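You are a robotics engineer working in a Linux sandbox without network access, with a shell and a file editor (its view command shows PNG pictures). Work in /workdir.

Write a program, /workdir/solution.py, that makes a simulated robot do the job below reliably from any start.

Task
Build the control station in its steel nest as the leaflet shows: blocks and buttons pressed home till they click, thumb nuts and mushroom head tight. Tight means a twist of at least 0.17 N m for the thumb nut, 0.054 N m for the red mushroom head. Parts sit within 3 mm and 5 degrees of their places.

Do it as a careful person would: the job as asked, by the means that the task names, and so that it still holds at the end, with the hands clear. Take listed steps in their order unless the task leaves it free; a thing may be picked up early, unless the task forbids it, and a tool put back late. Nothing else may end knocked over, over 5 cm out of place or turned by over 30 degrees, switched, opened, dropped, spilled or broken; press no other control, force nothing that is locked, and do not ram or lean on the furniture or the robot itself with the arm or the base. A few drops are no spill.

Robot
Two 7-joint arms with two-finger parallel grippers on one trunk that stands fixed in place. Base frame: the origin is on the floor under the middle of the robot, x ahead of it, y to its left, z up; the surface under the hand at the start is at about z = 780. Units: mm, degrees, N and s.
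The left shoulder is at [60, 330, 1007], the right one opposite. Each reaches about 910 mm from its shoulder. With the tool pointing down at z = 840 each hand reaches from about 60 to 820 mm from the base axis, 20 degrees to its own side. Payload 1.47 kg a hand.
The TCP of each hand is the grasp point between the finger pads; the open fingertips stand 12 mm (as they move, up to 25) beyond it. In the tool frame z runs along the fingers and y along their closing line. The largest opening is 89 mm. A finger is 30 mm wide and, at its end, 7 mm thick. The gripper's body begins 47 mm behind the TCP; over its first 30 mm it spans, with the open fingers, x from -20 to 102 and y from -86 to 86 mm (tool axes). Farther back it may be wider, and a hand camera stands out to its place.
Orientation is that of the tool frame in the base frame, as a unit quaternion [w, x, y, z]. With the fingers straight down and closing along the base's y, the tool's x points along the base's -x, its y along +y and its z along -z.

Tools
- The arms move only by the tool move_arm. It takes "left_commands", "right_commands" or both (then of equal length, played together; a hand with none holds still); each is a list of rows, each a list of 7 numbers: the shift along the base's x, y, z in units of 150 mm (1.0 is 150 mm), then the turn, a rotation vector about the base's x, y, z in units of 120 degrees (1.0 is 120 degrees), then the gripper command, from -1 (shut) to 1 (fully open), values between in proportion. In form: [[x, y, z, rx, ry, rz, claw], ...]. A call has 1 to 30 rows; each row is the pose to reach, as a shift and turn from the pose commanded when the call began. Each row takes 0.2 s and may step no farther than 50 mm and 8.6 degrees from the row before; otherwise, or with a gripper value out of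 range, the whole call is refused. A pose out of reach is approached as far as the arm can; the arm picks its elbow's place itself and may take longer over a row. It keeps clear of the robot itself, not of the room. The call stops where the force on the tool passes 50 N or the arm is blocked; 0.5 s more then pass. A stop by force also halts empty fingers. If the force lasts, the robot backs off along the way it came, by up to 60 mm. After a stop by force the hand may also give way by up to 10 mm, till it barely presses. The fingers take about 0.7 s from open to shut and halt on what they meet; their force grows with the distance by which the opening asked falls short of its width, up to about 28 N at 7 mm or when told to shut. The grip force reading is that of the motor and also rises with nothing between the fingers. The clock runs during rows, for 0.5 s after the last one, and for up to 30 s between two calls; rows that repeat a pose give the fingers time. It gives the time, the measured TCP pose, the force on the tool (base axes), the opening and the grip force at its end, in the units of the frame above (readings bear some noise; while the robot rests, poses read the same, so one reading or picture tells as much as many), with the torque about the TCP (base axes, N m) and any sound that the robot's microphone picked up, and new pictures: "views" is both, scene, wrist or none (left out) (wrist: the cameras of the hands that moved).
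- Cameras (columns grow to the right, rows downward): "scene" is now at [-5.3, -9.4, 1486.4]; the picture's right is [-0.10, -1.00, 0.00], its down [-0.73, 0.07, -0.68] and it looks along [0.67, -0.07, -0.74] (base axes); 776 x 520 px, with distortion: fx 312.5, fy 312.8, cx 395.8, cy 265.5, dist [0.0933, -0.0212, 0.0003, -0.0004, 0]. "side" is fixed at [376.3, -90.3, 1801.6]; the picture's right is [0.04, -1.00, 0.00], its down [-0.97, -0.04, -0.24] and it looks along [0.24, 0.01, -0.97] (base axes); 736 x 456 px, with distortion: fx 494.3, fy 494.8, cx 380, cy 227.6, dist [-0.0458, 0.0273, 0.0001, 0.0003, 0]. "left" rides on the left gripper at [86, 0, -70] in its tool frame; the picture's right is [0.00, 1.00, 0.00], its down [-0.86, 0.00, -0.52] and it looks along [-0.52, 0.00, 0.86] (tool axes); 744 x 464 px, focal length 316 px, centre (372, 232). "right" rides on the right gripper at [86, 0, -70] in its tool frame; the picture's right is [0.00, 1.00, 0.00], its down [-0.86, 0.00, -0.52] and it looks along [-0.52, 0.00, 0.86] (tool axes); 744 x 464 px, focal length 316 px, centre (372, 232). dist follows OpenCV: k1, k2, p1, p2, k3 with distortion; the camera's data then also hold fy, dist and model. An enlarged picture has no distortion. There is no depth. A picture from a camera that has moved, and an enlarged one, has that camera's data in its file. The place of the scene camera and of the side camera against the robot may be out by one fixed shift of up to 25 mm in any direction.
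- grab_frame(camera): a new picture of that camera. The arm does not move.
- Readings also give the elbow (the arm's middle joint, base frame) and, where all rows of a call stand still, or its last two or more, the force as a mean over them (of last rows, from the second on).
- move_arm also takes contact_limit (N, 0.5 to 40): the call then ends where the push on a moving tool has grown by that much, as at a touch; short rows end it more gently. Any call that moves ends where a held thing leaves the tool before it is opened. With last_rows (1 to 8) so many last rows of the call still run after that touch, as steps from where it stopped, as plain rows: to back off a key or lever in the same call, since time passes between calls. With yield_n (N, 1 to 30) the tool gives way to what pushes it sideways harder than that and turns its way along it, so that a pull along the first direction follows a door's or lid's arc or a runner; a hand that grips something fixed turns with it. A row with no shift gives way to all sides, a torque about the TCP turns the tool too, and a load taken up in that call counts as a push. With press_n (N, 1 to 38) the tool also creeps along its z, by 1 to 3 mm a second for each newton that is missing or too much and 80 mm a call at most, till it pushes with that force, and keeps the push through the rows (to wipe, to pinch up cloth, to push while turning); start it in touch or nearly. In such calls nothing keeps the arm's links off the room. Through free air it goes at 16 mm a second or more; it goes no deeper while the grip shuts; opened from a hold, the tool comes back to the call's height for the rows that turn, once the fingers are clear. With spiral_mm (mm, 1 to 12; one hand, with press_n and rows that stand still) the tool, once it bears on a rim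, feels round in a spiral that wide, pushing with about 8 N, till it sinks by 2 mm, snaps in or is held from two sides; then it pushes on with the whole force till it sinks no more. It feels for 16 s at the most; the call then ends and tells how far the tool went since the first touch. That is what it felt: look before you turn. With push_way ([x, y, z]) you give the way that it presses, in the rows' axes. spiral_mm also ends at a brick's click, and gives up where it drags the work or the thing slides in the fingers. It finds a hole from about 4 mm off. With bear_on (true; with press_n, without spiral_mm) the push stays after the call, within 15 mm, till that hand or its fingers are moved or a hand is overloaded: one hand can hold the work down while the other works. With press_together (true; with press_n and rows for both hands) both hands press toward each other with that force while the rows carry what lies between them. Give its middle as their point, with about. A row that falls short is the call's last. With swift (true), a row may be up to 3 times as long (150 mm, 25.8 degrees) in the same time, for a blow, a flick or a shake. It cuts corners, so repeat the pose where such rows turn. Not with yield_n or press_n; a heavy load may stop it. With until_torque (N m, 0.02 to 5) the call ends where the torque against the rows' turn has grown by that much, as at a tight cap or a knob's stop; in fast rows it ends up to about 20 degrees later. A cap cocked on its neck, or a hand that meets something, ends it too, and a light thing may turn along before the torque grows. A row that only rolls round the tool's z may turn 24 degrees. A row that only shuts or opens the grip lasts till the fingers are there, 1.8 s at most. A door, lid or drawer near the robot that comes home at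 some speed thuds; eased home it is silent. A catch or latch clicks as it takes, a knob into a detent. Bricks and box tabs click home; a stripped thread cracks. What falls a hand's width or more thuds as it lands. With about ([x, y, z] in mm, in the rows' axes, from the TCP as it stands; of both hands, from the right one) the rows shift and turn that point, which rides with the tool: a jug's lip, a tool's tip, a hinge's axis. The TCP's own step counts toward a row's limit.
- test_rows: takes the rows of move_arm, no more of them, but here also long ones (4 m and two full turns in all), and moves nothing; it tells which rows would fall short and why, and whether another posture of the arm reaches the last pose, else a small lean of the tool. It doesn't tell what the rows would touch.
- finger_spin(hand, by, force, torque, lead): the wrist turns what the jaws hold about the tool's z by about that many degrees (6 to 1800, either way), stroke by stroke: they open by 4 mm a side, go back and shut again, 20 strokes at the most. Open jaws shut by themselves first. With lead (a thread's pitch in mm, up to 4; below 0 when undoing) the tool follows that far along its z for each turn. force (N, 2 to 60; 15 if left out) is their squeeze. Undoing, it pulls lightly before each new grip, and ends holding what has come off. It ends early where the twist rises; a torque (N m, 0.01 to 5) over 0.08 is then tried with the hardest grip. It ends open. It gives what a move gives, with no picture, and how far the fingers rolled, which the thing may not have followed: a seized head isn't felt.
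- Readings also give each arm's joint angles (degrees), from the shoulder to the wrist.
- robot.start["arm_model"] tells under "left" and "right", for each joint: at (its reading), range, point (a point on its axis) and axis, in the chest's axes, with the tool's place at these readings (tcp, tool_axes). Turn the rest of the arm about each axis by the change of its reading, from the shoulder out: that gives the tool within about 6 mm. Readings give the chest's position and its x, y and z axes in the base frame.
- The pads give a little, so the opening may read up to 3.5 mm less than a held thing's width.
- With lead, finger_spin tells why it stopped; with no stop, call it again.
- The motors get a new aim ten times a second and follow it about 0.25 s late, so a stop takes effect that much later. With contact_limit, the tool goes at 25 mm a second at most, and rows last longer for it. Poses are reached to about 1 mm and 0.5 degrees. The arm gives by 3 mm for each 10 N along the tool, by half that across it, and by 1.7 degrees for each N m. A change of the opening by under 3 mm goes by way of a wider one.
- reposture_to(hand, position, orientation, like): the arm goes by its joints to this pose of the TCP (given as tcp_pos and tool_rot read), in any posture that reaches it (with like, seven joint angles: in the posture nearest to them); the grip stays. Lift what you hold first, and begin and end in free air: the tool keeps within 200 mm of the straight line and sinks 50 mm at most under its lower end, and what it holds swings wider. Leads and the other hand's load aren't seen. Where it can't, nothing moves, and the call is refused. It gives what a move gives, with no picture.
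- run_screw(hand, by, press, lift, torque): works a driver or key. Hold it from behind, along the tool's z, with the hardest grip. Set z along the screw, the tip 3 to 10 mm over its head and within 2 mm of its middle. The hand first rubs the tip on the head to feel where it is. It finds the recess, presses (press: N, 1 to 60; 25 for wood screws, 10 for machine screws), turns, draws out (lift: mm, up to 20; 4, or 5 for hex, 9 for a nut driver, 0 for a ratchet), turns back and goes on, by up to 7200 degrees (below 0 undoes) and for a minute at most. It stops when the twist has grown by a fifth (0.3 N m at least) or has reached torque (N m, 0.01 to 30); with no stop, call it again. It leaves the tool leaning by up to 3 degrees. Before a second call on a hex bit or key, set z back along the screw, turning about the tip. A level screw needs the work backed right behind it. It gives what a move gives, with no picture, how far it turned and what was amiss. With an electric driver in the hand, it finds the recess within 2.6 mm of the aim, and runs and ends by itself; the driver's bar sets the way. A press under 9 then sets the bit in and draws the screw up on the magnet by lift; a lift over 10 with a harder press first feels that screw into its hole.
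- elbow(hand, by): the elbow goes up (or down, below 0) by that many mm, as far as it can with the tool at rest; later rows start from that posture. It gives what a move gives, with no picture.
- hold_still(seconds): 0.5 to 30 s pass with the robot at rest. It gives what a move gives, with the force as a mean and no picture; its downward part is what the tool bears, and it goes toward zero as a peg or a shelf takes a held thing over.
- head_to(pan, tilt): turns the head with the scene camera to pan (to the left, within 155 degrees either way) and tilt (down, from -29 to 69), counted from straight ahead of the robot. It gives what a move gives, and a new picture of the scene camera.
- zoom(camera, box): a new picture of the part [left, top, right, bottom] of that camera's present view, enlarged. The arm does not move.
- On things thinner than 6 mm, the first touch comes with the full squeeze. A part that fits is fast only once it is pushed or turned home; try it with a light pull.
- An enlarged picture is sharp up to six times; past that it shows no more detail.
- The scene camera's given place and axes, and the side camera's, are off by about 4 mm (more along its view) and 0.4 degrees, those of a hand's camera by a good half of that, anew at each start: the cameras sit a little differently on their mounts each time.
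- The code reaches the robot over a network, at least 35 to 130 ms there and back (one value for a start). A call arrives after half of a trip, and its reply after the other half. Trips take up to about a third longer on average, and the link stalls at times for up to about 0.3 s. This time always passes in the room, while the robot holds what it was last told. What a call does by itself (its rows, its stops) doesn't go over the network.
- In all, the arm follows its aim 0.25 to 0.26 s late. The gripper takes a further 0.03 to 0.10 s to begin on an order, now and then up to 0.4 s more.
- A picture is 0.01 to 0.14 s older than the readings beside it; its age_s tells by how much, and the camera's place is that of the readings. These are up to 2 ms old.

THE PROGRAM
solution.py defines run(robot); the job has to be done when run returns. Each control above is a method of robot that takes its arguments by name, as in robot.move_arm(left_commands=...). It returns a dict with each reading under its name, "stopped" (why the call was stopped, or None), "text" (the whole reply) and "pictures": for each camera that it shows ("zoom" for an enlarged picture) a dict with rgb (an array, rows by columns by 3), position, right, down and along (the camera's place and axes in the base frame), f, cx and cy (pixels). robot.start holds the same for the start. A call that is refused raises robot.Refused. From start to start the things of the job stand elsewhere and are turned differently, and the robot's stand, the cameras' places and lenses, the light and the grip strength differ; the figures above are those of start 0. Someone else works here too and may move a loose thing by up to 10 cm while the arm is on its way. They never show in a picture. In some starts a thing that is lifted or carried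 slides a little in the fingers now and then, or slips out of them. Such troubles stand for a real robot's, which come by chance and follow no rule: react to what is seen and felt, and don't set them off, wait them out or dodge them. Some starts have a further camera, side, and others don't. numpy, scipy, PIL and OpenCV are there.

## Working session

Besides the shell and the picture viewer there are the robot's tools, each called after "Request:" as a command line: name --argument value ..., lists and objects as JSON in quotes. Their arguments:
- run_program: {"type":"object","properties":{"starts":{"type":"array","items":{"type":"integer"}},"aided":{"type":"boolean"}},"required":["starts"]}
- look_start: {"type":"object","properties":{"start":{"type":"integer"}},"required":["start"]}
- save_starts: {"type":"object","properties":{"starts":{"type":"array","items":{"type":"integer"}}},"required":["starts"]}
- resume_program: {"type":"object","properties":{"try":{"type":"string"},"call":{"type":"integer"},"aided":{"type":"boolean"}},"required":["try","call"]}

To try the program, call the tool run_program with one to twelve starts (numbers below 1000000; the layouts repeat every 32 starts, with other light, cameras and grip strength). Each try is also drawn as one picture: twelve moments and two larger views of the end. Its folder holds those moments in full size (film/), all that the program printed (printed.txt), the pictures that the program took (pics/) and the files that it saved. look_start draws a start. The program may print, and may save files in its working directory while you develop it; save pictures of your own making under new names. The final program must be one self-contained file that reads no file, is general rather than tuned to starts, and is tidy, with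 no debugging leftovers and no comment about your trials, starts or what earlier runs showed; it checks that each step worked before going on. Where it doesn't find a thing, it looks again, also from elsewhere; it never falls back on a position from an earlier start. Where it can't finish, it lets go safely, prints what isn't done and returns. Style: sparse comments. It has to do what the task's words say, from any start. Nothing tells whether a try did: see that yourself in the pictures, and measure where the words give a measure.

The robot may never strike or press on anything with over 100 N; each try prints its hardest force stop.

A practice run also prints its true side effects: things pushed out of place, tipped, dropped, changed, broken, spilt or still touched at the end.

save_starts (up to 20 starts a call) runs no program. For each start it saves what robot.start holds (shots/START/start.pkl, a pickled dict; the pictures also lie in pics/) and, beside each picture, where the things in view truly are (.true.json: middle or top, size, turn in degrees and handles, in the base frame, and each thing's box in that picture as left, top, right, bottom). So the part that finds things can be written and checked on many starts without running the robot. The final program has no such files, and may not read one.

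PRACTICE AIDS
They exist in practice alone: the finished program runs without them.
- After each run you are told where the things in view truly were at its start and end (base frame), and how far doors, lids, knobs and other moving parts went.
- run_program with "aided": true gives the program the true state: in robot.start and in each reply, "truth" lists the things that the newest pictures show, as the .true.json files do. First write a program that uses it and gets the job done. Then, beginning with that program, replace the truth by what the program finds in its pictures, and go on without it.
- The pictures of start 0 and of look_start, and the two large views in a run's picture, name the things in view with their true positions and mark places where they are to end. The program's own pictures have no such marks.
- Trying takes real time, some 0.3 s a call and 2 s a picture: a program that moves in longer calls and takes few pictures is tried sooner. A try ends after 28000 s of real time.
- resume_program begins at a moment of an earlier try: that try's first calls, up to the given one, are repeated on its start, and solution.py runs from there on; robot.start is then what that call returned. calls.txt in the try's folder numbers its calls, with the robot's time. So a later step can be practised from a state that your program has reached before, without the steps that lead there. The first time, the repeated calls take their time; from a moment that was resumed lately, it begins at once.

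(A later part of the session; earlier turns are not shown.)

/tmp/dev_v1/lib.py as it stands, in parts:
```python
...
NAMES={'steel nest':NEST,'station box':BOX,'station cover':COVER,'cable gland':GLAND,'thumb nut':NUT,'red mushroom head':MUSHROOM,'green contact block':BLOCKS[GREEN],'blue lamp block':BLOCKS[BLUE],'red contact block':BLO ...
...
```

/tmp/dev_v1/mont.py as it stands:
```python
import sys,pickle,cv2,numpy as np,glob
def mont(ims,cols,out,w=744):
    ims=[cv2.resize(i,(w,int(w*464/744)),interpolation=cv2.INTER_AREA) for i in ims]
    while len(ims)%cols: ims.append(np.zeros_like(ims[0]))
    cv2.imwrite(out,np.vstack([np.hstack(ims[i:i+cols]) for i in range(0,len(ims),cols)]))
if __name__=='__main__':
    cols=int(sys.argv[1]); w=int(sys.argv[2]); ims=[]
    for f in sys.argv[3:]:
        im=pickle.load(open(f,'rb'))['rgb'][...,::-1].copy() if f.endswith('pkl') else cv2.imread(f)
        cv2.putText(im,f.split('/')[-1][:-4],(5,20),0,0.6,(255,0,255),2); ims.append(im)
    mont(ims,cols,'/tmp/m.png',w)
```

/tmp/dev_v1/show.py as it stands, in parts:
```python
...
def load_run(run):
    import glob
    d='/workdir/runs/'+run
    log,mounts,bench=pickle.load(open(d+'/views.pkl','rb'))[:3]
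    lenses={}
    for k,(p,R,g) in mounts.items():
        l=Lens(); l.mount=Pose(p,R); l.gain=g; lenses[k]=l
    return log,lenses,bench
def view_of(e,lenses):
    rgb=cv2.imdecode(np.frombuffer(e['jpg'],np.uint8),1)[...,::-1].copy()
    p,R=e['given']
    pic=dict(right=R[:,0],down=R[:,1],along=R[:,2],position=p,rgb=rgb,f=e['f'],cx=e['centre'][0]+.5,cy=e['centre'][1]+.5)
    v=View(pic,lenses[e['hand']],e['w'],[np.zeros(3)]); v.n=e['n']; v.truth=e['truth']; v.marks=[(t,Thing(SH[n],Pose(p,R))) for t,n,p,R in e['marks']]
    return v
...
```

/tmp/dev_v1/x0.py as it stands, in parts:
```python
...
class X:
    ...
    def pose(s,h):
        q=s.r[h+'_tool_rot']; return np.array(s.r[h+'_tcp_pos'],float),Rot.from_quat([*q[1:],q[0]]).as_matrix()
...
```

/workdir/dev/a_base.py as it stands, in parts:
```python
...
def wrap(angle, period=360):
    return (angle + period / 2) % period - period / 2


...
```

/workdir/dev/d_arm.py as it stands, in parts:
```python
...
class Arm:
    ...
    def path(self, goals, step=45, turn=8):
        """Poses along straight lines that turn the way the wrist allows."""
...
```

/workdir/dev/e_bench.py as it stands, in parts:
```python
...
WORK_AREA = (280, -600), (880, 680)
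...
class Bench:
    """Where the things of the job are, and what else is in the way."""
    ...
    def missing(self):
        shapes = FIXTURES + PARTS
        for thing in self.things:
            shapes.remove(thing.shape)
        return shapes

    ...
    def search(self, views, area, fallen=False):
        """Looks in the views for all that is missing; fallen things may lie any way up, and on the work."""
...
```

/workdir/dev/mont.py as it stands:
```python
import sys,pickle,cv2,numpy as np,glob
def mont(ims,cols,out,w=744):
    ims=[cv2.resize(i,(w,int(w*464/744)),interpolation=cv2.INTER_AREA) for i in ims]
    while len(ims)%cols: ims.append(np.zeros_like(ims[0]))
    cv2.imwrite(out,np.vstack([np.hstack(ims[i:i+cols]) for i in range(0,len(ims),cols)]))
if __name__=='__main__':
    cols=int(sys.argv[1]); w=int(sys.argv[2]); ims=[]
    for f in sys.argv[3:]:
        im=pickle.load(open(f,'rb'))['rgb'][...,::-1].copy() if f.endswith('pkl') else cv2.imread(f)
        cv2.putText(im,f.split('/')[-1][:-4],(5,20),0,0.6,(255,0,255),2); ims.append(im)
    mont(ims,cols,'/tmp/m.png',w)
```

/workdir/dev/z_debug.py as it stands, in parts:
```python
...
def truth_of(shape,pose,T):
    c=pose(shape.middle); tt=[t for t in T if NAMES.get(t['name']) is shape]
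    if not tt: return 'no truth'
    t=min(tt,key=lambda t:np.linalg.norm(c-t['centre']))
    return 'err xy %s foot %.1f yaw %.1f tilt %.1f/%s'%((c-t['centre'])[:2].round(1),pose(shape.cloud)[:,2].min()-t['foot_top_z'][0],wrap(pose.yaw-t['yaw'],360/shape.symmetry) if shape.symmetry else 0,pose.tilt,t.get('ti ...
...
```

```bash
cd /workdir; cat dev/z_debug.py dev/show.py dev/top.py dev/make.sh dev/lg.sh; ls runs; diff /tmp/dev_v1/e_bench.py dev/e_bench.py
```

```text
# ======== debug hooks (development only)
import pickle, time, traceback, functools
np.set_printoptions(suppress=True, linewidth=200, precision=2)
NAMES={'steel nest':NEST,'station box':BOX,'station cover':COVER,'cable gland':GLAND,'thumb nut':NUT,'red mushroom head':MUSHROOM,'green contact block':BLOCKS[GREEN],'blue lamp block':BLOCKS[BLUE],'red contact block':BLOCKS[RED],'green run button':BUTTONS[GREEN],'blue pilot lens':BUTTONS[BLUE],'stop actuator':BUTTONS[RED],'housing tray':TRAYS[0],'button tray':TRAYS[1]}
class D: clock=0; n=0; truth=[]; log=[]; calls=0; out=None; t0=time.time(); views=[]; states=[]
def say(*a):
    if D.out is None: D.out=open('log.txt','w')
    print('[%4.0f c%d]'%(D.clock,D.calls),*a,file=D.out,flush=True)
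class Spy:
    def __init__(s,r): s.r=r; s.start=r.start; s.Refused=r.Refused
    def __getattr__(s,name):
        def f(**k):
            D.calls+=1
            r=getattr(s.r,name)(**k); D.clock=r.get('clock',D.clock)
            if name=='zoom': D.truth=r.get('truth') or []
            else:
                x=[l for l in r['text'].split('\n') if not l.startswith(('left','right','chest','head','clock'))]
                if x: say('   >',name,[l[:150] for l in x])
            return r
        return f
def truth_of(shape,pose,T):
    c=pose(shape.middle); tt=[t for t in T if NAMES.get(t['name']) is shape]
    if not tt: return 'no truth'
    t=min(tt,key=lambda t:np.linalg.norm(c-t['centre']))
    return 'err xy %s foot %.1f yaw %.1f tilt %.1f/%s'%((c-t['centre'])[:2].round(1),pose(shape.cloud)[:,2].min()-t['foot_top_z'][0],wrap(pose.yaw-t['yaw'],360/shape.symmetry) if shape.symmetry else 0,pose.tilt,t.get('tilt'))
def hook(cls,name):
    def deco(g):
        f=getattr(cls,name)
        setattr(cls,name,lambda *a,**k:g(f,*a,**k)); return g
    return deco
@hook(Arm,'view')
def _(f,arm,box):
    v=f(arm,box); D.n+=1; v.n=D.n; v.truth=D.truth; v.marks=[]
    D.log.append(dict(n=D.n,jpg=cv2.imencode('.jpg',v.rgb[...,::-1],[1,93])[1].tobytes(),given=(v.given.p,v.given.R),f=v.focal,centre=v.centre,hand=arm.name,w=arm.width,truth=D.truth,marks=v.marks,clock=D.clock,tcp=arm.pose.p))
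    return v
def mark(view,tag,thing):
    view.marks.append((tag,thing.shape.name,thing.pose.p,thing.pose.R))
    say(' ',tag,'#%d'%view.n,thing.shape.name,'sc %.2f'%thing.score,thing.pose.p.round(1),truth_of(thing.shape,thing.pose,view.truth))
@hook(Arm,'read')
def _(f,arm,reply,aim=None):
    f(arm,reply,aim); arm.joints=np.round(reply[arm.name+'_joint angles']).astype(int)
@hook(Builder,'get_ready')
def _(f,b):
    f(b); T=[t for e in D.log for t in e['truth']]
    say('height %.2f'%b.bench.height,'missing',[s.name for s in b.bench.missing()],'clutter',len(b.bench.clutter),'leads',len(b.leads),'real %.0f'%(time.time()-D.t0))
    for t in b.bench.things: say('  thing',t.shape.name,'%.2f'%t.score,t.level,t.pose.p.round(),round(t.pose.yaw),truth_of(t.shape,t.pose,T))
    D.bench=([(t.shape.name,t.pose.p,t.pose.R) for t in b.bench.things],b.bench.clutter,b.bench.bare,b.bench.height)
@hook(Builder,'plan')
def _(f,b,shape,seat):
    D.states.append((D.calls,shape.name,[[(t.shape.name,t.pose.p,t.pose.R) for t in g] for g in (b.bench.fixed,b.bench.loose,b.bench.built)]))
    part,t,direct=r=f(b,shape,seat); g=t.grip
    say('PLAN',part.shape.name,part.pose.p.round(),'direct' if direct else 'relay to %s'%t.goal.p.round(),t.arm.name,'cost %.1f'%t.cost,'w',g.width,'op',g.opening,(g.pose@Pose([0,0,tip_reach(g.width)])).p.round(1),'lean %.0f'%(180-g.pose.tilt),'real %.0f'%(time.time()-D.t0)); return r
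@hook(Builder,'widest_stroke')
def _(f,b,step):
    arm,g,s,e=r=f(b,step); say('STROKE',arm.name,round(s),round(e),(g.pose@Pose([0,0,tip_reach(g.width)])).p.round(1),'op',g.opening,'lean %.0f'%(180-g.pose.tilt)); return r
@hook(Arm,'look')
def _(f,arm,*a,**k):
    D.view=f(arm,*a,**k); return D.view
@hook(Builder,'confirm')
def _(f,b,arm,part):
    try: f(b,arm,part)
    finally: mark(D.view,'confirm' if part.level else 'confirm(free)',part)
@hook(Builder,'sight_load')
def _(f,b,arm,view):
    p=arm.held.pose; r=f(b,arm,view)
    t=Thing(arm.held.shape,view.tool@arm.held.pose); t.score=arm.held.edge_score; mark(view,'load' if r else 'load UNCLEAR',t)
    if not p.near(arm.held.pose,1,2): say('      SHIFT',arm.held.pose.p-p.p,rotvec_of(arm.held.pose.R@p.R.T),'w',arm.width)
    return r
@hook(Builder,'sight_seat')
def _(f,b,step,views):
    seat=f(b,step,views); base=Thing(step.base,seat@step.offset.inverse()); base.score=judge(base,views,b.bench.around(b.bench.placed(step.base)))[1]; mark(views[-1],'base',base); D.seat=seat
    say('      moved',seat.p-step.seat(b.bench).p); return seat
@hook(Builder,'seated')
def _(f,b,step,part,views,height):
    r=f(b,step,part,views,height); mark(views[0],'verify' if r else 'verify FAILED',r or part); say('      off seat',(r or part).pose.p-step.seat(b.bench).p); return r
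@hook(Arm,'press')
def _(f,arm,force,*a,**k):
    o=lambda:((arm.pose@arm.held.pose).p-D.seat.p).round(1) if arm.held else arm.pose.p
    o0=o(); f(arm,force,*a,**k); say('  slide' if 'slide' in k else '  press',force,o0,'->',o(),'F',arm.force,'w',arm.width)
@hook(Arm,'settle')
def _(f,arm,goal,*a,**k):
    c=D.calls; f(arm,goal,*a,**k); say('  settle',D.calls-c,(arm.pose.p-goal.p).round(1),rotvec_of(arm.pose.R@goal.R.T).round(1))
@hook(Arm,'feel')
def _(f,arm,goal,*a,**k):
    r=f(arm,goal,*a,**k); say('  feel',r,(arm.pose.p-goal.p).round(1),'F',arm.force); return r
@hook(Arm,'turn')
def _(f,arm,deg,*a,**k):
    j=arm.twist; f(arm,deg,*a,**k)
    if arm.claw<arm.width-0.5 and deg>0: say('  roll %.0f did %.1f'%(deg,j-arm.twist),arm.pose.p,'T',arm.torque,'F',arm.force,'w',arm.width)
@hook(Arm,'move')
def _(f,arm,*goals,**k):
    f(arm,*goals,**k)
    if not arm.pose.near(goals[-1],2.5,1.5) and k.get('step')!=20: say('  MOVE OFF',arm.name,arm.pose.p-goals[-1].p,goals[-1].p,arm.joints)
    if len(goals)>1: say('  went',arm.name,arm.pose.p.round(),round(tool_yaw(arm.pose)),arm.joints,'aside %.0f'%arm.elbow_aside,np.round(arm.posture(arm.pose)))
@hook(Arm,'lift_elbow')
def _(f,arm):
    f(arm); say('  ELBOW',arm.name,arm.joints,'aside %.0f'%arm.elbow_aside)
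@hook(Arm,'take_posture')
def _(f,arm,pose):
    f(arm,pose); say('  POSTURE',arm.name,arm.joints,'aside %.0f'%arm.elbow_aside)
_init=Trouble.__init__
def _ti(s,*a): _init(s,*a); say('TROUBLE',*a)
Trouble.__init__=_ti
@hook(Bench,'search')
def _(f,b,views,area,*a,**k):
    before=list(b.things); t0=time.time(); f(b,views,area,*a,**k)
    if len(before)>8:
        T=[t for v in views for t in v.truth]; say('search',a,k,'%.0fs'%(time.time()-t0),'views',[v.n for v in views][::3],'missing',[s.name for s in b.missing()])
        for t in b.things:
            if t not in before: say('   found',t.shape.name,'%.2f'%t.score,t.pose.p.round(),truth_of(t.shape,t.pose,T))
_binit=Builder.__init__
def _bi(s,r): _binit(s,r); D.b=s
Builder.__init__=_bi
_run=run
def run(robot):
    try: _run(Spy(robot))
    except Exception: say(traceback.format_exc()); print(traceback.format_exc()[-600:])
    say('END real %.0f'%(time.time()-D.t0))
    pickle.dump((D.log,{a.name:(a.lens.mount.p,a.lens.mount.R,a.lens.gain) for a in D.b.arms},getattr(D,'bench',None),D.states),open('views.pkl','wb'))
# usage: show.py RUN n1 n2 ... [-r] [-c cols] [-w width] : pictures with the marks drawn
import sys,pickle; sys.path.insert(0,'/workdir/dev')
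from lib import *
SH={s.name:s for s in PARTS+FIXTURES}
def load_run(run):
    import glob
    d='/workdir/runs/'+run
    log,mounts,bench=pickle.load(open(d+'/views.pkl','rb'))[:3]
    lenses={}
    for k,(p,R,g) in mounts.items():
        l=Lens(); l.mount=Pose(p,R); l.gain=g; lenses[k]=l
    return log,lenses,bench
def view_of(e,lenses):
    rgb=cv2.imdecode(np.frombuffer(e['jpg'],np.uint8),1)[...,::-1].copy()
    p,R=e['given']
    pic=dict(right=R[:,0],down=R[:,1],along=R[:,2],position=p,rgb=rgb,f=e['f'],cx=e['centre'][0]+.5,cy=e['centre'][1]+.5)
    v=View(pic,lenses[e['hand']],e['w'],[np.zeros(3)]); v.n=e['n']; v.truth=e['truth']; v.marks=[(t,Thing(SH[n],Pose(p,R))) for t,n,p,R in e['marks']]
    return v
def drawn(v,things,raw=False):
    im=v.rgb[...,::-1].copy()
    if not raw:
        for i,t in enumerate(things):
            pts=v.outline(t,[o for o in things if o is not t])[0]
            if len(pts):
                for u in v.project(t.pose(pts)): cv2.circle(im,(int(round(u[0])),int(round(u[1]))),1,[(255,0,255),(255,255,0),(0,255,0)][i%3],-1)
    cv2.putText(im,'#%d'%v.n,(5,25),0,0.9,(255,255,255),2)
    return im
def grid(ims,cols,w,out='/tmp/m.png'):
    ims=[cv2.resize(i,(w,int(w*i.shape[0]/i.shape[1])),interpolation=cv2.INTER_AREA) for i in ims]
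    h=max(i.shape[0] for i in ims); rows=-(-len(ims)//cols); M=np.zeros((rows*h,cols*w,3),np.uint8)
    for k,i in enumerate(ims): M[k//cols*h:k//cols*h+i.shape[0],k%cols*w:k%cols*w+w]=i
    cv2.imwrite(out,M)
if __name__=='__main__':
    a=sys.argv[1:]; raw='-r' in a; a=[x for x in a if x!='-r']; cols,w=2,744
    if '-c' in a: i=a.index('-c'); cols=int(a[i+1]); del a[i:i+2]
    if '-w' in a: i=a.index('-w'); w=int(a[i+1]); del a[i:i+2]
    ims=[]
    for x in a:
        if '_' in x: log,lenses,bench=load_run(x); continue
        v=view_of(log[int(x)-1],lenses); ims.append(drawn(v,[t for _,t in v.marks],raw))
    grid(ims,cols,w)
import sys; sys.path.insert(0,'/workdir/dev')
from show import *
def bench_of(b):
    B=Bench(); B.clutter,B.bare,B.height=b[1],b[2],b[3]
    for n,p,R in b[0]: (B.fixed if SH[n] in FIXTURES else B.loose).append(Thing(SH[n],Pose(p,R)))
    return B
def top(B,extra=None):
    im=np.full((700,1400,3),60,np.uint8); f=lambda p:(int(720-p[1]),int(950-p[0]))
    for x,y,r in B.bare:
        if r>0: cv2.circle(im,f((x,y)),2,(90,90,90),-1)
    for t in B.things:
        for p in t.cloud[::3]: cv2.circle(im,f(p),0,(255,255,255),-1)
    for p in B.clutter[np.argsort(B.clutter[:,2])]:
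        c=cv2.applyColorMap(np.uint8([[np.clip((p[2]-780)/250*255,0,255)]]),cv2.COLORMAP_JET)[0,0].tolist(); cv2.circle(im,f(p),2,c,-1)
    for x in range(300,951,100): cv2.putText(im,str(x),f((x,715)),0,.4,(0,255,255))
    for y in range(-600,701,100): cv2.putText(im,str(y),f((260,y)),0,.4,(0,255,255))
    return im
if __name__=='__main__':
    grid([top(bench_of(load_run(r)[2])) for r in sys.argv[1:]],1,1400)
cd /workdir; cat dev/[a-g]_*.py > dev/clean.py; if [ "$1" = clean ]; then cp dev/clean.py solution.py; else cat dev/clean.py dev/z_debug.py $1 > solution.py; fi; python3 -c "import solution" && wc -l solution.py
grep -v "MOVE OFF\|inhand\|moved\|off seat" /workdir/runs/$1*/log.txt | cut -c1-${2:-170}
002_start0
003_start0
004_start15
005_start15
006_start15
007_start15
008_start15
009_start15
010_start3
011_start0
011_start1
011_start11
011_start14
011_start5
011_start8
012_start11
012_start14
013_start1
013_start11
013_start14
013_start3
7,8c7,8
< WORK_AREA = (280, -660), (920, 720)
< SURE, DOUBTFUL = 0.42, 0.28
---
> WORK_AREA = (280, -600), (880, 680)
> CERTAIN, SURE, DOUBTFUL = 0.6, 0.42, 0.28
17c17
<         self.fixed, self.loose, self.built = [], [], []
---
>         self.fixed, self.loose, self.built, self.refuted = [], [], [], []
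37,38c37,38
<     def around(self, thing, without=None):
<         return [other for other in self.things if other is not thing and other is not without
---
>     def around(self, thing):
>         return [other for other in self.things if other is not thing
53c53
<     def refined(self, thing, views, reaches=(3, 2, 1.2)):
---
>     def refined(self, thing, views, others, reaches=(3, 2, 1.2)):
55d54
<         others = self.around(thing)
61a61,67
>     def best_turned(self, thing, views):
>         shape, others = thing.shape, self.around(thing)
>         period = 360 if thing.pose.tilt > 30 else 360 / shape.symmetry if shape.symmetry else 1
>         turned = [Thing(shape, nudged(thing.pose, vec(0, 0, 0, 0, 0, yaw), thing.pose(shape.heart)))
>                   for yaw in np.arange(0, period, 180 if shape.large else 30)]
>         return best(self.refined(other, views, others, (5, 3, 2, 1.2)) for other in turned)
> 
63,65c69,72
<         large, found = shape.radius > 50, []
<         taken = [] if shape in TRAYS else [thing for thing in self.things if thing.shape not in TRAYS]
<         taken = [thing for thing in taken if len(floors) == 1 or thing.shape.radius < 50]
---
>         """Fits for the likeliest places, till enough of them are certain."""
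>         taken = [thing for thing in self.things if thing.shape not in TRAYS and shape not in TRAYS
>                  and (len(floors) == 1 or not thing.shape.large)]
>         rough, found = [], []
69,79c76,90
<                 found.append(fit(thing, showing(thing, overhead.views, 8 if large else 4), (6, 6, 3, 1, 1, 10),
<                                  self.around(thing), (12, 8, 5, 3, 2) if large else (5, 3, 2)))
<         found = sorted(found, key=lambda thing: -thing.score)[:1 if large else 3]
<         return [self.best_turned(thing) for thing in found if thing.score > 0.12]
< 
<     def best_turned(self, thing):
<         shape = thing.shape
<         period = 360 if thing.pose.tilt > 30 else 360 / shape.symmetry if shape.symmetry else 1
<         turned = [Thing(shape, nudged(thing.pose, vec(0, 0, 0, 0, 0, yaw), thing.middle))
<                   for yaw in np.arange(0, period, 180 if shape.radius > 50 else 30)]
<         return best(self.refined(other, thing.views, (5, 3, 2, 1.2)) for other in turned)
---
>                 rough.append(fit(thing, showing(thing, overhead.views, 8 if shape.large else 4), (6, 6, 3, 1, 1, 10),
>                                  self.around(thing), (12, 8, 5, 3, 2) if shape.large else (5, 3, 2)))
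>         for thing in sorted(rough, key=lambda thing: -thing.score)[:2 if shape.large else 7]:
>             certain = [other for other in found if other.score > CERTAIN]
>             if len(certain) < self.missing().count(shape) and not any(thing.meets(other) for other in certain):
>                 found.append(self.best_turned(thing, thing.views))
>         return found
> 
>     def credible(self, thing):
>         if thing.shape not in self.missing() or thing.score < SURE:
>             return False
>         if thing.score < CERTAIN and any(thing.shape is other.shape and thing.meets(other) for other in self.refuted):
>             return False
>         others = [other for other in self.around(thing) if other.shape not in TRAYS]
>         return thing.shape.large or not any(thing.meets(other) for other in others)
83,85c94,97
<         for thing in self.fixed + self.loose:
<             seen = [view for view in showing(thing, views, 8 if thing.shape.radius > 50 else 5)
<                     if view.outline(thing, self.around(thing))[2] > 0.6]
---
>         for thing in self.loose + self.fixed * (not self.built):
>             others = self.around(thing)
>             seen = [view for view in showing(thing, views, 8 if thing.shape.large else 5)
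>                     if view.outline(thing, others)[2] > 0.6]
87c99
<                 found = self.refined(thing, seen)
---
>                 found = self.refined(thing, seen, others)
93c105
<     def search(self, views, area, fallen=False, least=SURE):
---
>     def search(self, views, area, fallen=False):
98c110
<             found = [thing for shape in dict.fromkeys(self.missing()) if (shape.radius > 50) == large
---
>             found = [thing for shape in dict.fromkeys(self.missing()) if shape.large == large
100c112
<                                                   floors, 2 if large else 3 if fallen else 7)]
---
>                                                   floors, 2 if large else 3 if fallen else 16)]
102,103c114
<                 twin = any(np.linalg.norm(thing.middle - other.middle) < 16 for other in self.loose + self.built)
<                 if thing.shape in self.missing() and thing.score > least and (large or not twin):
---
>                 if self.credible(thing):
108a120
>         count = len(self.clutter)
110,114c122,130
<             low = self.clutter[:, 2] < thing.cloud[:, 2].max() + (9 if thing.shape in TRAYS else 50)
<             self.clutter = self.clutter[~(low & thing.covers(self.clutter, 13 if thing.shape.radius > 50 else 8))]
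< 
<     def map_out(self, views):
<         self.clutter = solid_points(views, self.height + 15)
---
>             low = self.clutter[:, 2] < thing.cloud[:, 2].max() + (12 if thing.shape in TRAYS else 50)
>             self.clutter = self.clutter[~(low & thing.covers(self.clutter, 13 if thing.shape.large else 8))]
>         if len(self.clutter) < count:
>             self.clutter = without_strays(self.clutter)
> 
>     def map_out(self, views, far_views):
>         """Maps the clutter, taking for tall what the views do not show to its top, and the bare bench."""
>         points = np.vstack([solid_points(views, self.height + 15), solid_points(far_views, self.height + 50)])
>         self.clutter = without_strays(points[(points[:, 0] < 1000) & (abs(points[:, 1]) < 800)])
115a132,134
>         seen_over = sum(view.frames(self.clutter + 30 * UP) for view in views + far_views) > 1
>         cut = self.clutter[~seen_over][::3]
>         self.clutter = np.vstack([self.clutter, *[cut + z * UP for z in range(8, 160, 8)]])
118a138,147
> 
>     def lumps(self):
>         """The middles of the heaps of clutter that could be a small part."""
>         cells = ((self.clutter[:, :2] + 1000) // 8).astype(int).clip(0, 249)
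>         taken = np.zeros((250, 250), bool)
>         taken[tuple(cells.T)] = True
>         labels = ndimage.label(taken, np.ones((3, 3)))[0][tuple(cells.T)]
>         heaps = [self.clutter[labels == label] for label in np.unique(labels)]
>         heaps = [heap for heap in heaps if np.ptp(heap, axis=0).max() < 60 and heap[:, 2].max() < self.height + 55]
>         return [heap.mean(0) for heap in sorted(heaps, key=len) if len(heap) > 12 and heap[:, 0].min() < 820]
```

```bash
cd /workdir; sh dev/make.sh; cat dev/lib.py; cat > /tmp/p5.py <<'EOF'
import sys; sys.path.insert(0,'/workdir/dev')
from top import *
run=sys.argv[1]
log,lenses,bench=load_run(run); B=Bench(); B.height=bench[3]; t0=time.time()
views=[view_of(e,lenses) for e in log[2:30]]
T=[t for v in views for t in v.truth]
oc=Bench.candidates
def cand(self,shape,overhead,rests,floors,count):
    t0=time.time()
    r=oc(self,shape,overhead,rests,floors,count)
    print(shape.name,'%.1fs'%(time.time()-t0))
    for t in r: print('     %.2f %.2f'%(t.score,t.edge_score),t.level,t.pose.p.round(),truth_of(t.shape,t.pose,T))
    return r
Bench.candidates=cand
B.search(views,WORK_AREA)
print([s.name for s in B.missing()])
EOF
python3 /tmp/p5.py 013_start1 & python3 /tmp/p5.py 013_start11 > /tmp/o11; wait; cat /tmp/o11
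```

```text
1845 solution.py
import pickle,glob,sys,time
for _f in sorted(glob.glob('/workdir/dev/[a-g]_*.py')): exec(compile(open(_f).read(),_f,'exec'))
np.set_printoptions(suppress=True,linewidth=200,precision=2)
from mont import mont
NAMES={'steel nest':NEST,'station box':BOX,'station cover':COVER,'cable gland':GLAND,'thumb nut':NUT,'red mushroom head':MUSHROOM,'green contact block':BLOCKS[GREEN],'blue lamp block':BLOCKS[BLUE],'red contact block':BLOCKS[RED],'green run button':BUTTONS[GREEN],'blue pilot lens':BUTTONS[BLUE],'stop actuator':BUTTONS[RED],'housing tray':TRAYS[0],'button tray':TRAYS[1]}
def true_things(T):
    return [Thing(NAMES[t['name']],upright([*t['centre'][:2],t['foot_top_z'][0]],t['yaw'])) for t in T if t['name'] in NAMES]
def load(f):
    log,T=pickle.load(open(f,'rb')); L={h:Lens() for h in('left','right')}; V=[]
    off={h:np.median([p['position']-Pose(p['tcp'],p['R'])(CAMERA.p) for p in log if p['hand']==h],0) for h in L}
    for p in log:
        v=View(p,L[p['hand']],p['w'],[off[p['hand']]]); v.tag=p['tag']; v.hand=p['hand']; v.w=p['w']; V.append(v)
    return V,true_things(T),L
LOGS=sorted(glob.glob('/workdir/runs/01[01]*/log.pkl'))
def draw(v,things,k=1,img=None,others=(),col=(255,0,255)):
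    img=cv2.resize(v.rgb[...,::-1],None,fx=k,fy=k,interpolation=cv2.INTER_CUBIC) if img is None else img
    for t in things:
        P=v.outline(t,[o for o in others if o is not t])[0]
        for u in v.project(t.pose(P)): cv2.circle(img,tuple(((u+.5)*k*16-8).astype(int)),18,col,-1,cv2.LINE_AA,4)
    return img
nest 5.7s
nest 5.7sTraceback (most recent call last):
  File "/tmp/p5.py", line 15, in <module>
    B.search(views,WORK_AREA)
    ~~~~~~~~^^^^^^^^^^^^^^^^^
  File "/workdir/dev/e_bench.py", line 111, in search
    for thing in self.candidates(shape, overhead, shape.rests if fallen else shape.rests[:1],
                 ~~~~~~~~~~~~~~~^^^^^^^^^^^^^^^^^^^^^^^^^^^^^^^^^^^^^^^^^^^^^^^^^^^^^^^^^^^^^
                                 floors, 2 if large else 3 if fallen else 16)]
                                 ^^^^^^^^^^^^^^^^^^^^^^^^^^^^^^^^^^^^^^^^^^^^
  File "/tmp/p5.py", line 12, in cand
    for t in r: print('     %.2f %.2f'%(t.score,t.edge_score),t.level,t.pose.p.round(),truth_of(t.shape,t.pose,T))
                                                                                       ^^^^^^^^
NameError: name 'truth_of' is not defined
Traceback (most recent call last):
  File "/tmp/p5.py", line 15, in <module>
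    B.search(views,WORK_AREA)
    ~~~~~~~~^^^^^^^^^^^^^^^^^
  File "/workdir/dev/e_bench.py", line 111, in search
    for thing in self.candidates(shape, overhead, shape.rests if fallen else shape.rests[:1],
                 ~~~~~~~~~~~~~~~^^^^^^^^^^^^^^^^^^^^^^^^^^^^^^^^^^^^^^^^^^^^^^^^^^^^^^^^^^^^^
  File "/tmp/p5.py", line 12, in cand
    for t in r: print('     %.2f %.2f'%(t.score,t.edge_score),t.level,t.pose.p.round(),truth_of(t.shape,t.pose,T))
                                                                                       ^^^^^^^^
NameError: name 'truth_of' is not defined
```

```bash
cd /workdir; cat >> dev/lib.py <<'EOF'
def truth_of(shape,pose,T):
    c=pose(shape.middle); tt=[t for t in T if NAMES.get(t['name']) is shape]
    if not tt: return 'no truth'
    t=min(tt,key=lambda t:np.linalg.norm(c-t['centre']))
    return 'err xy %s foot %.1f yaw %.1f tilt %.1f/%s'%((c-t['centre'])[:2].round(1),pose(shape.cloud)[:,2].min()-t['foot_top_z'][0],wrap(pose.yaw-t['yaw'],360/shape.symmetry) if shape.symmetry else 0,pose.tilt,t.get('tilt'))
EOF
python3 /tmp/p5.py 013_start1 > /tmp/o1 & python3 /tmp/p5.py 013_start11 > /tmp/o11; wait; cat /tmp/o1 /tmp/o11
```

```text
nest 5.8s
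     0.72 0.72 True [572.  29. 781.] err xy [-0.1 -0.4] foot 0.4 yaw 0.3 tilt 0.1/0
housing tray 3.8s
     0.44 0.78 True [558. 314. 780.] err xy [ 0.2 -0.9] foot 0.1 yaw 0.0 tilt 0.0/0
     0.08 0.17 True [590. 309. 781.] err xy [32.2 -6.5] foot 0.6 yaw -9.6 tilt 0.0/0
button tray 4.0s
     0.82 0.85 True [ 558. -255.  781.] err xy [ 0.3 -0.4] foot 0.2 yaw -0.0 tilt 0.2/0
box 8.3s
     0.56 0.73 True [490. 315. 781.] err xy [ 0.2 -0.5] foot -3.2 yaw -0.1 tilt 0.1/0
     0.17 0.44 True [490. 289. 781.] err xy [  0.5 -25.6] foot -3.2 yaw -0.1 tilt 0.0/0
cover 4.2s
     0.66 0.76 False [581. 314. 783.] err xy [ 0.4 -0.7] foot -1.6 yaw -0.0 tilt 0.8/0
mushroom head 1.2s
     0.84 0.83 True [ 622. -374.  785.] err xy [ 0.7 -0.8] foot 1.6 yaw 0.0 tilt 0.0/4
green contact block 3.6s
     0.71 0.78 True [468. -43. 781.] err xy [-0.2 -0.4] foot 0.6 yaw -0.1 tilt 0.0/0
blue lamp block 2.5s
     0.69 0.83 True [ 537. -375.  785.] err xy [0.6 0. ] foot 0.6 yaw -0.3 tilt 0.0/0
red contact block 9.5s
     0.29 0.46 True [743. -36. 781.] err xy [-4.4  4. ] foot 0.6 yaw 0.6 tilt 0.0/0
     0.16 0.30 False [ 814. -153.  784.] err xy [  67.8 -113.7] foot 4.0 yaw -44.5 tilt 1.4/0
     0.09 0.29 True [ 651. -274.  785.] err xy [ -96.1 -234.3] foot 4.6 yaw -85.0 tilt 0.0/0
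     0.10 0.27 True [ 617. -374.  785.] err xy [-130.5 -334.1] foot 4.6 yaw 15.6 tilt 0.0/0
     0.07 0.28 False [ 423. -486.  786.] err xy [-323.2 -445. ] foot 3.7 yaw -44.8 tilt 6.3/0
     0.06 0.27 True [785.  45. 781.] err xy [38.  85.3] foot 0.6 yaw 23.2 tilt 0.0/0
     0.04 0.30 True [ 782. -186.  781.] err xy [  35.1 -145.6] foot 0.6 yaw 47.3 tilt 0.0/0
run button 1.2s
     0.77 0.83 True [ 512. -202.  785.] err xy [ 0.2 -0.4] foot 0.6 yaw 0.0 tilt 0.0/0
pilot lens 1.8s
     0.61 0.74 True [ 695. -133.  781.] err xy [ 0.2 -0.5] foot 0.6 yaw 0.0 tilt 0.0/0
stop actuator 1.5s
     0.64 0.77 True [ 655. -277.  785.] err xy [ 0.3 -0.4] foot 0.6 yaw 0.0 tilt 0.0/0
thumb nut 1.5s
     0.71 0.74 True [474.  10. 781.] err xy [ 0.7 -0.6] foot 0.6 yaw 0.0 tilt 0.0/0
     0.69 0.77 True [ 730. -190.  781.] err xy [-0.3 -0.1] foot 0.6 yaw 0.0 tilt 0.0/0
gland 16.6s
     0.40 0.50 True [717. 199. 781.] err xy [-6.9 -0.5] foot 0.6 yaw 1.7 tilt 0.0/0
     0.40 0.44 True [560. 439. 785.] err xy [-2.1 -0.1] foot 0.6 yaw -178.4 tilt 0.0/0
     0.28 0.36 True [ 867. -515.  781.] err xy [ 143.1 -714.5] foot 0.6 yaw 155.8 tilt 0.0/0
     0.20 0.20 True [372. 613. 781.] err xy [-189.9  174. ] foot -3.4 yaw -49.0 tilt 0.0/0
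     0.19 0.23 True [ 862. -360.  781.] err xy [ 137.8 -560.3] foot 0.6 yaw -175.4 tilt 0.0/0
     0.16 0.25 False [806.  31. 785.] err xy [  82.  -168.9] foot 4.9 yaw 163.7 tilt 1.3/0
     0.14 0.30 True [806. -66. 781.] err xy [  82.4 -265.6] foot 0.6 yaw -104.9 tilt 0.0/0
['red contact block', 'gland', 'gland']
nest 5.5s
     0.84 0.83 True [434. 126. 780.] err xy [ 0.1 -0.8] foot -0.1 yaw 0.3 tilt 0.0/0
housing tray 4.0s
     0.51 0.82 True [558. 414. 780.] err xy [ 0.  -0.9] foot -0.3 yaw 0.0 tilt 0.1/0
     0.08 0.16 True [584. 409. 780.] err xy [25.9 -6. ] foot -0.1 yaw -16.2 tilt 0.0/0
button tray 4.0s
     0.84 0.87 True [ 558. -156.  780.] err xy [ 0.3 -0.8] foot -0.2 yaw 0.0 tilt 0.1/0
box 6.5s
     0.67 0.81 False [490. 414. 783.] err xy [ 0.2 -0.5] foot -1.2 yaw -0.0 tilt 0.3/0
cover 4.4s
     0.73 0.78 False [580. 414. 784.] err xy [ 0.2 -0.7] foot -1.2 yaw -0.0 tilt 1.2/0
mushroom head 1.0s
     0.87 0.86 True [ 465. -186.  784.] err xy [ 0.1 -0.6] foot -0.1 yaw 0.0 tilt 0.0/0
green contact block 3.6s
     0.83 0.86 True [ 509. -110.  784.] err xy [ 0.2 -0.8] foot -0.1 yaw 0.1 tilt 0.0/0
blue lamp block 2.8s
     0.68 0.84 True [640. -91. 784.] err xy [ 0.5 -0.7] foot -0.1 yaw -1.4 tilt 0.0/0
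red contact block 2.4s
     0.74 0.86 True [660.  95. 780.] err xy [ 0.7 -1.2] foot -0.1 yaw 0.1 tilt 0.0/0
run button 1.0s
     0.73 0.78 True [ 559. -241.  784.] err xy [ 0.5 -0.8] foot -0.0 yaw 0.0 tilt 0.0/0
pilot lens 1.5s
     0.70 0.82 True [662.  35. 780.] err xy [ 0.3 -0.6] foot -0.1 yaw 0.0 tilt 0.0/0
stop actuator 1.5s
     0.75 0.90 True [585.  58. 780.] err xy [-0.3 -1.1] foot -0.1 yaw 0.0 tilt 0.0/0
thumb nut 1.4s
     0.86 0.85 True [600. 220. 780.] err xy [-0.6 -1.3] foot -0.1 yaw 0.0 tilt 0.0/0
     0.85 0.84 True [648. 151. 780.] err xy [-0.4 -0.9] foot -0.1 yaw 0.0 tilt 0.0/0
gland 15.9s
     0.46 0.52 True [650. 407. 784.] err xy [-3.3 -0.5] foot -0.1 yaw -177.9 tilt 0.0/0
     0.41 0.46 True [740.  38. 780.] err xy [-2.8 -1.9] foot -0.1 yaw -164.3 tilt 0.0/0
     0.20 0.33 True [811. 121. 780.] err xy [67.5 81.1] foot -0.1 yaw -89.9 tilt 0.0/0
     0.26 0.28 True [502. 673. 780.] err xy [-150.7  265.9] foot -4.1 yaw 73.6 tilt 0.0/0
     0.13 0.23 True [816. 169. 780.] err xy [ 72.7 128.6] foot -0.1 yaw -54.8 tilt 0.0/0
     0.20 0.27 True [ 446. -590.  780.] err xy [-296.9 -630.1] foot -0.1 yaw -110.7 tilt 0.0/0
     0.14 0.21 True [795.  -5. 780.] err xy [ 52.  -45.5] foot -0.1 yaw 73.3 tilt 0.0/0
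['gland']
```

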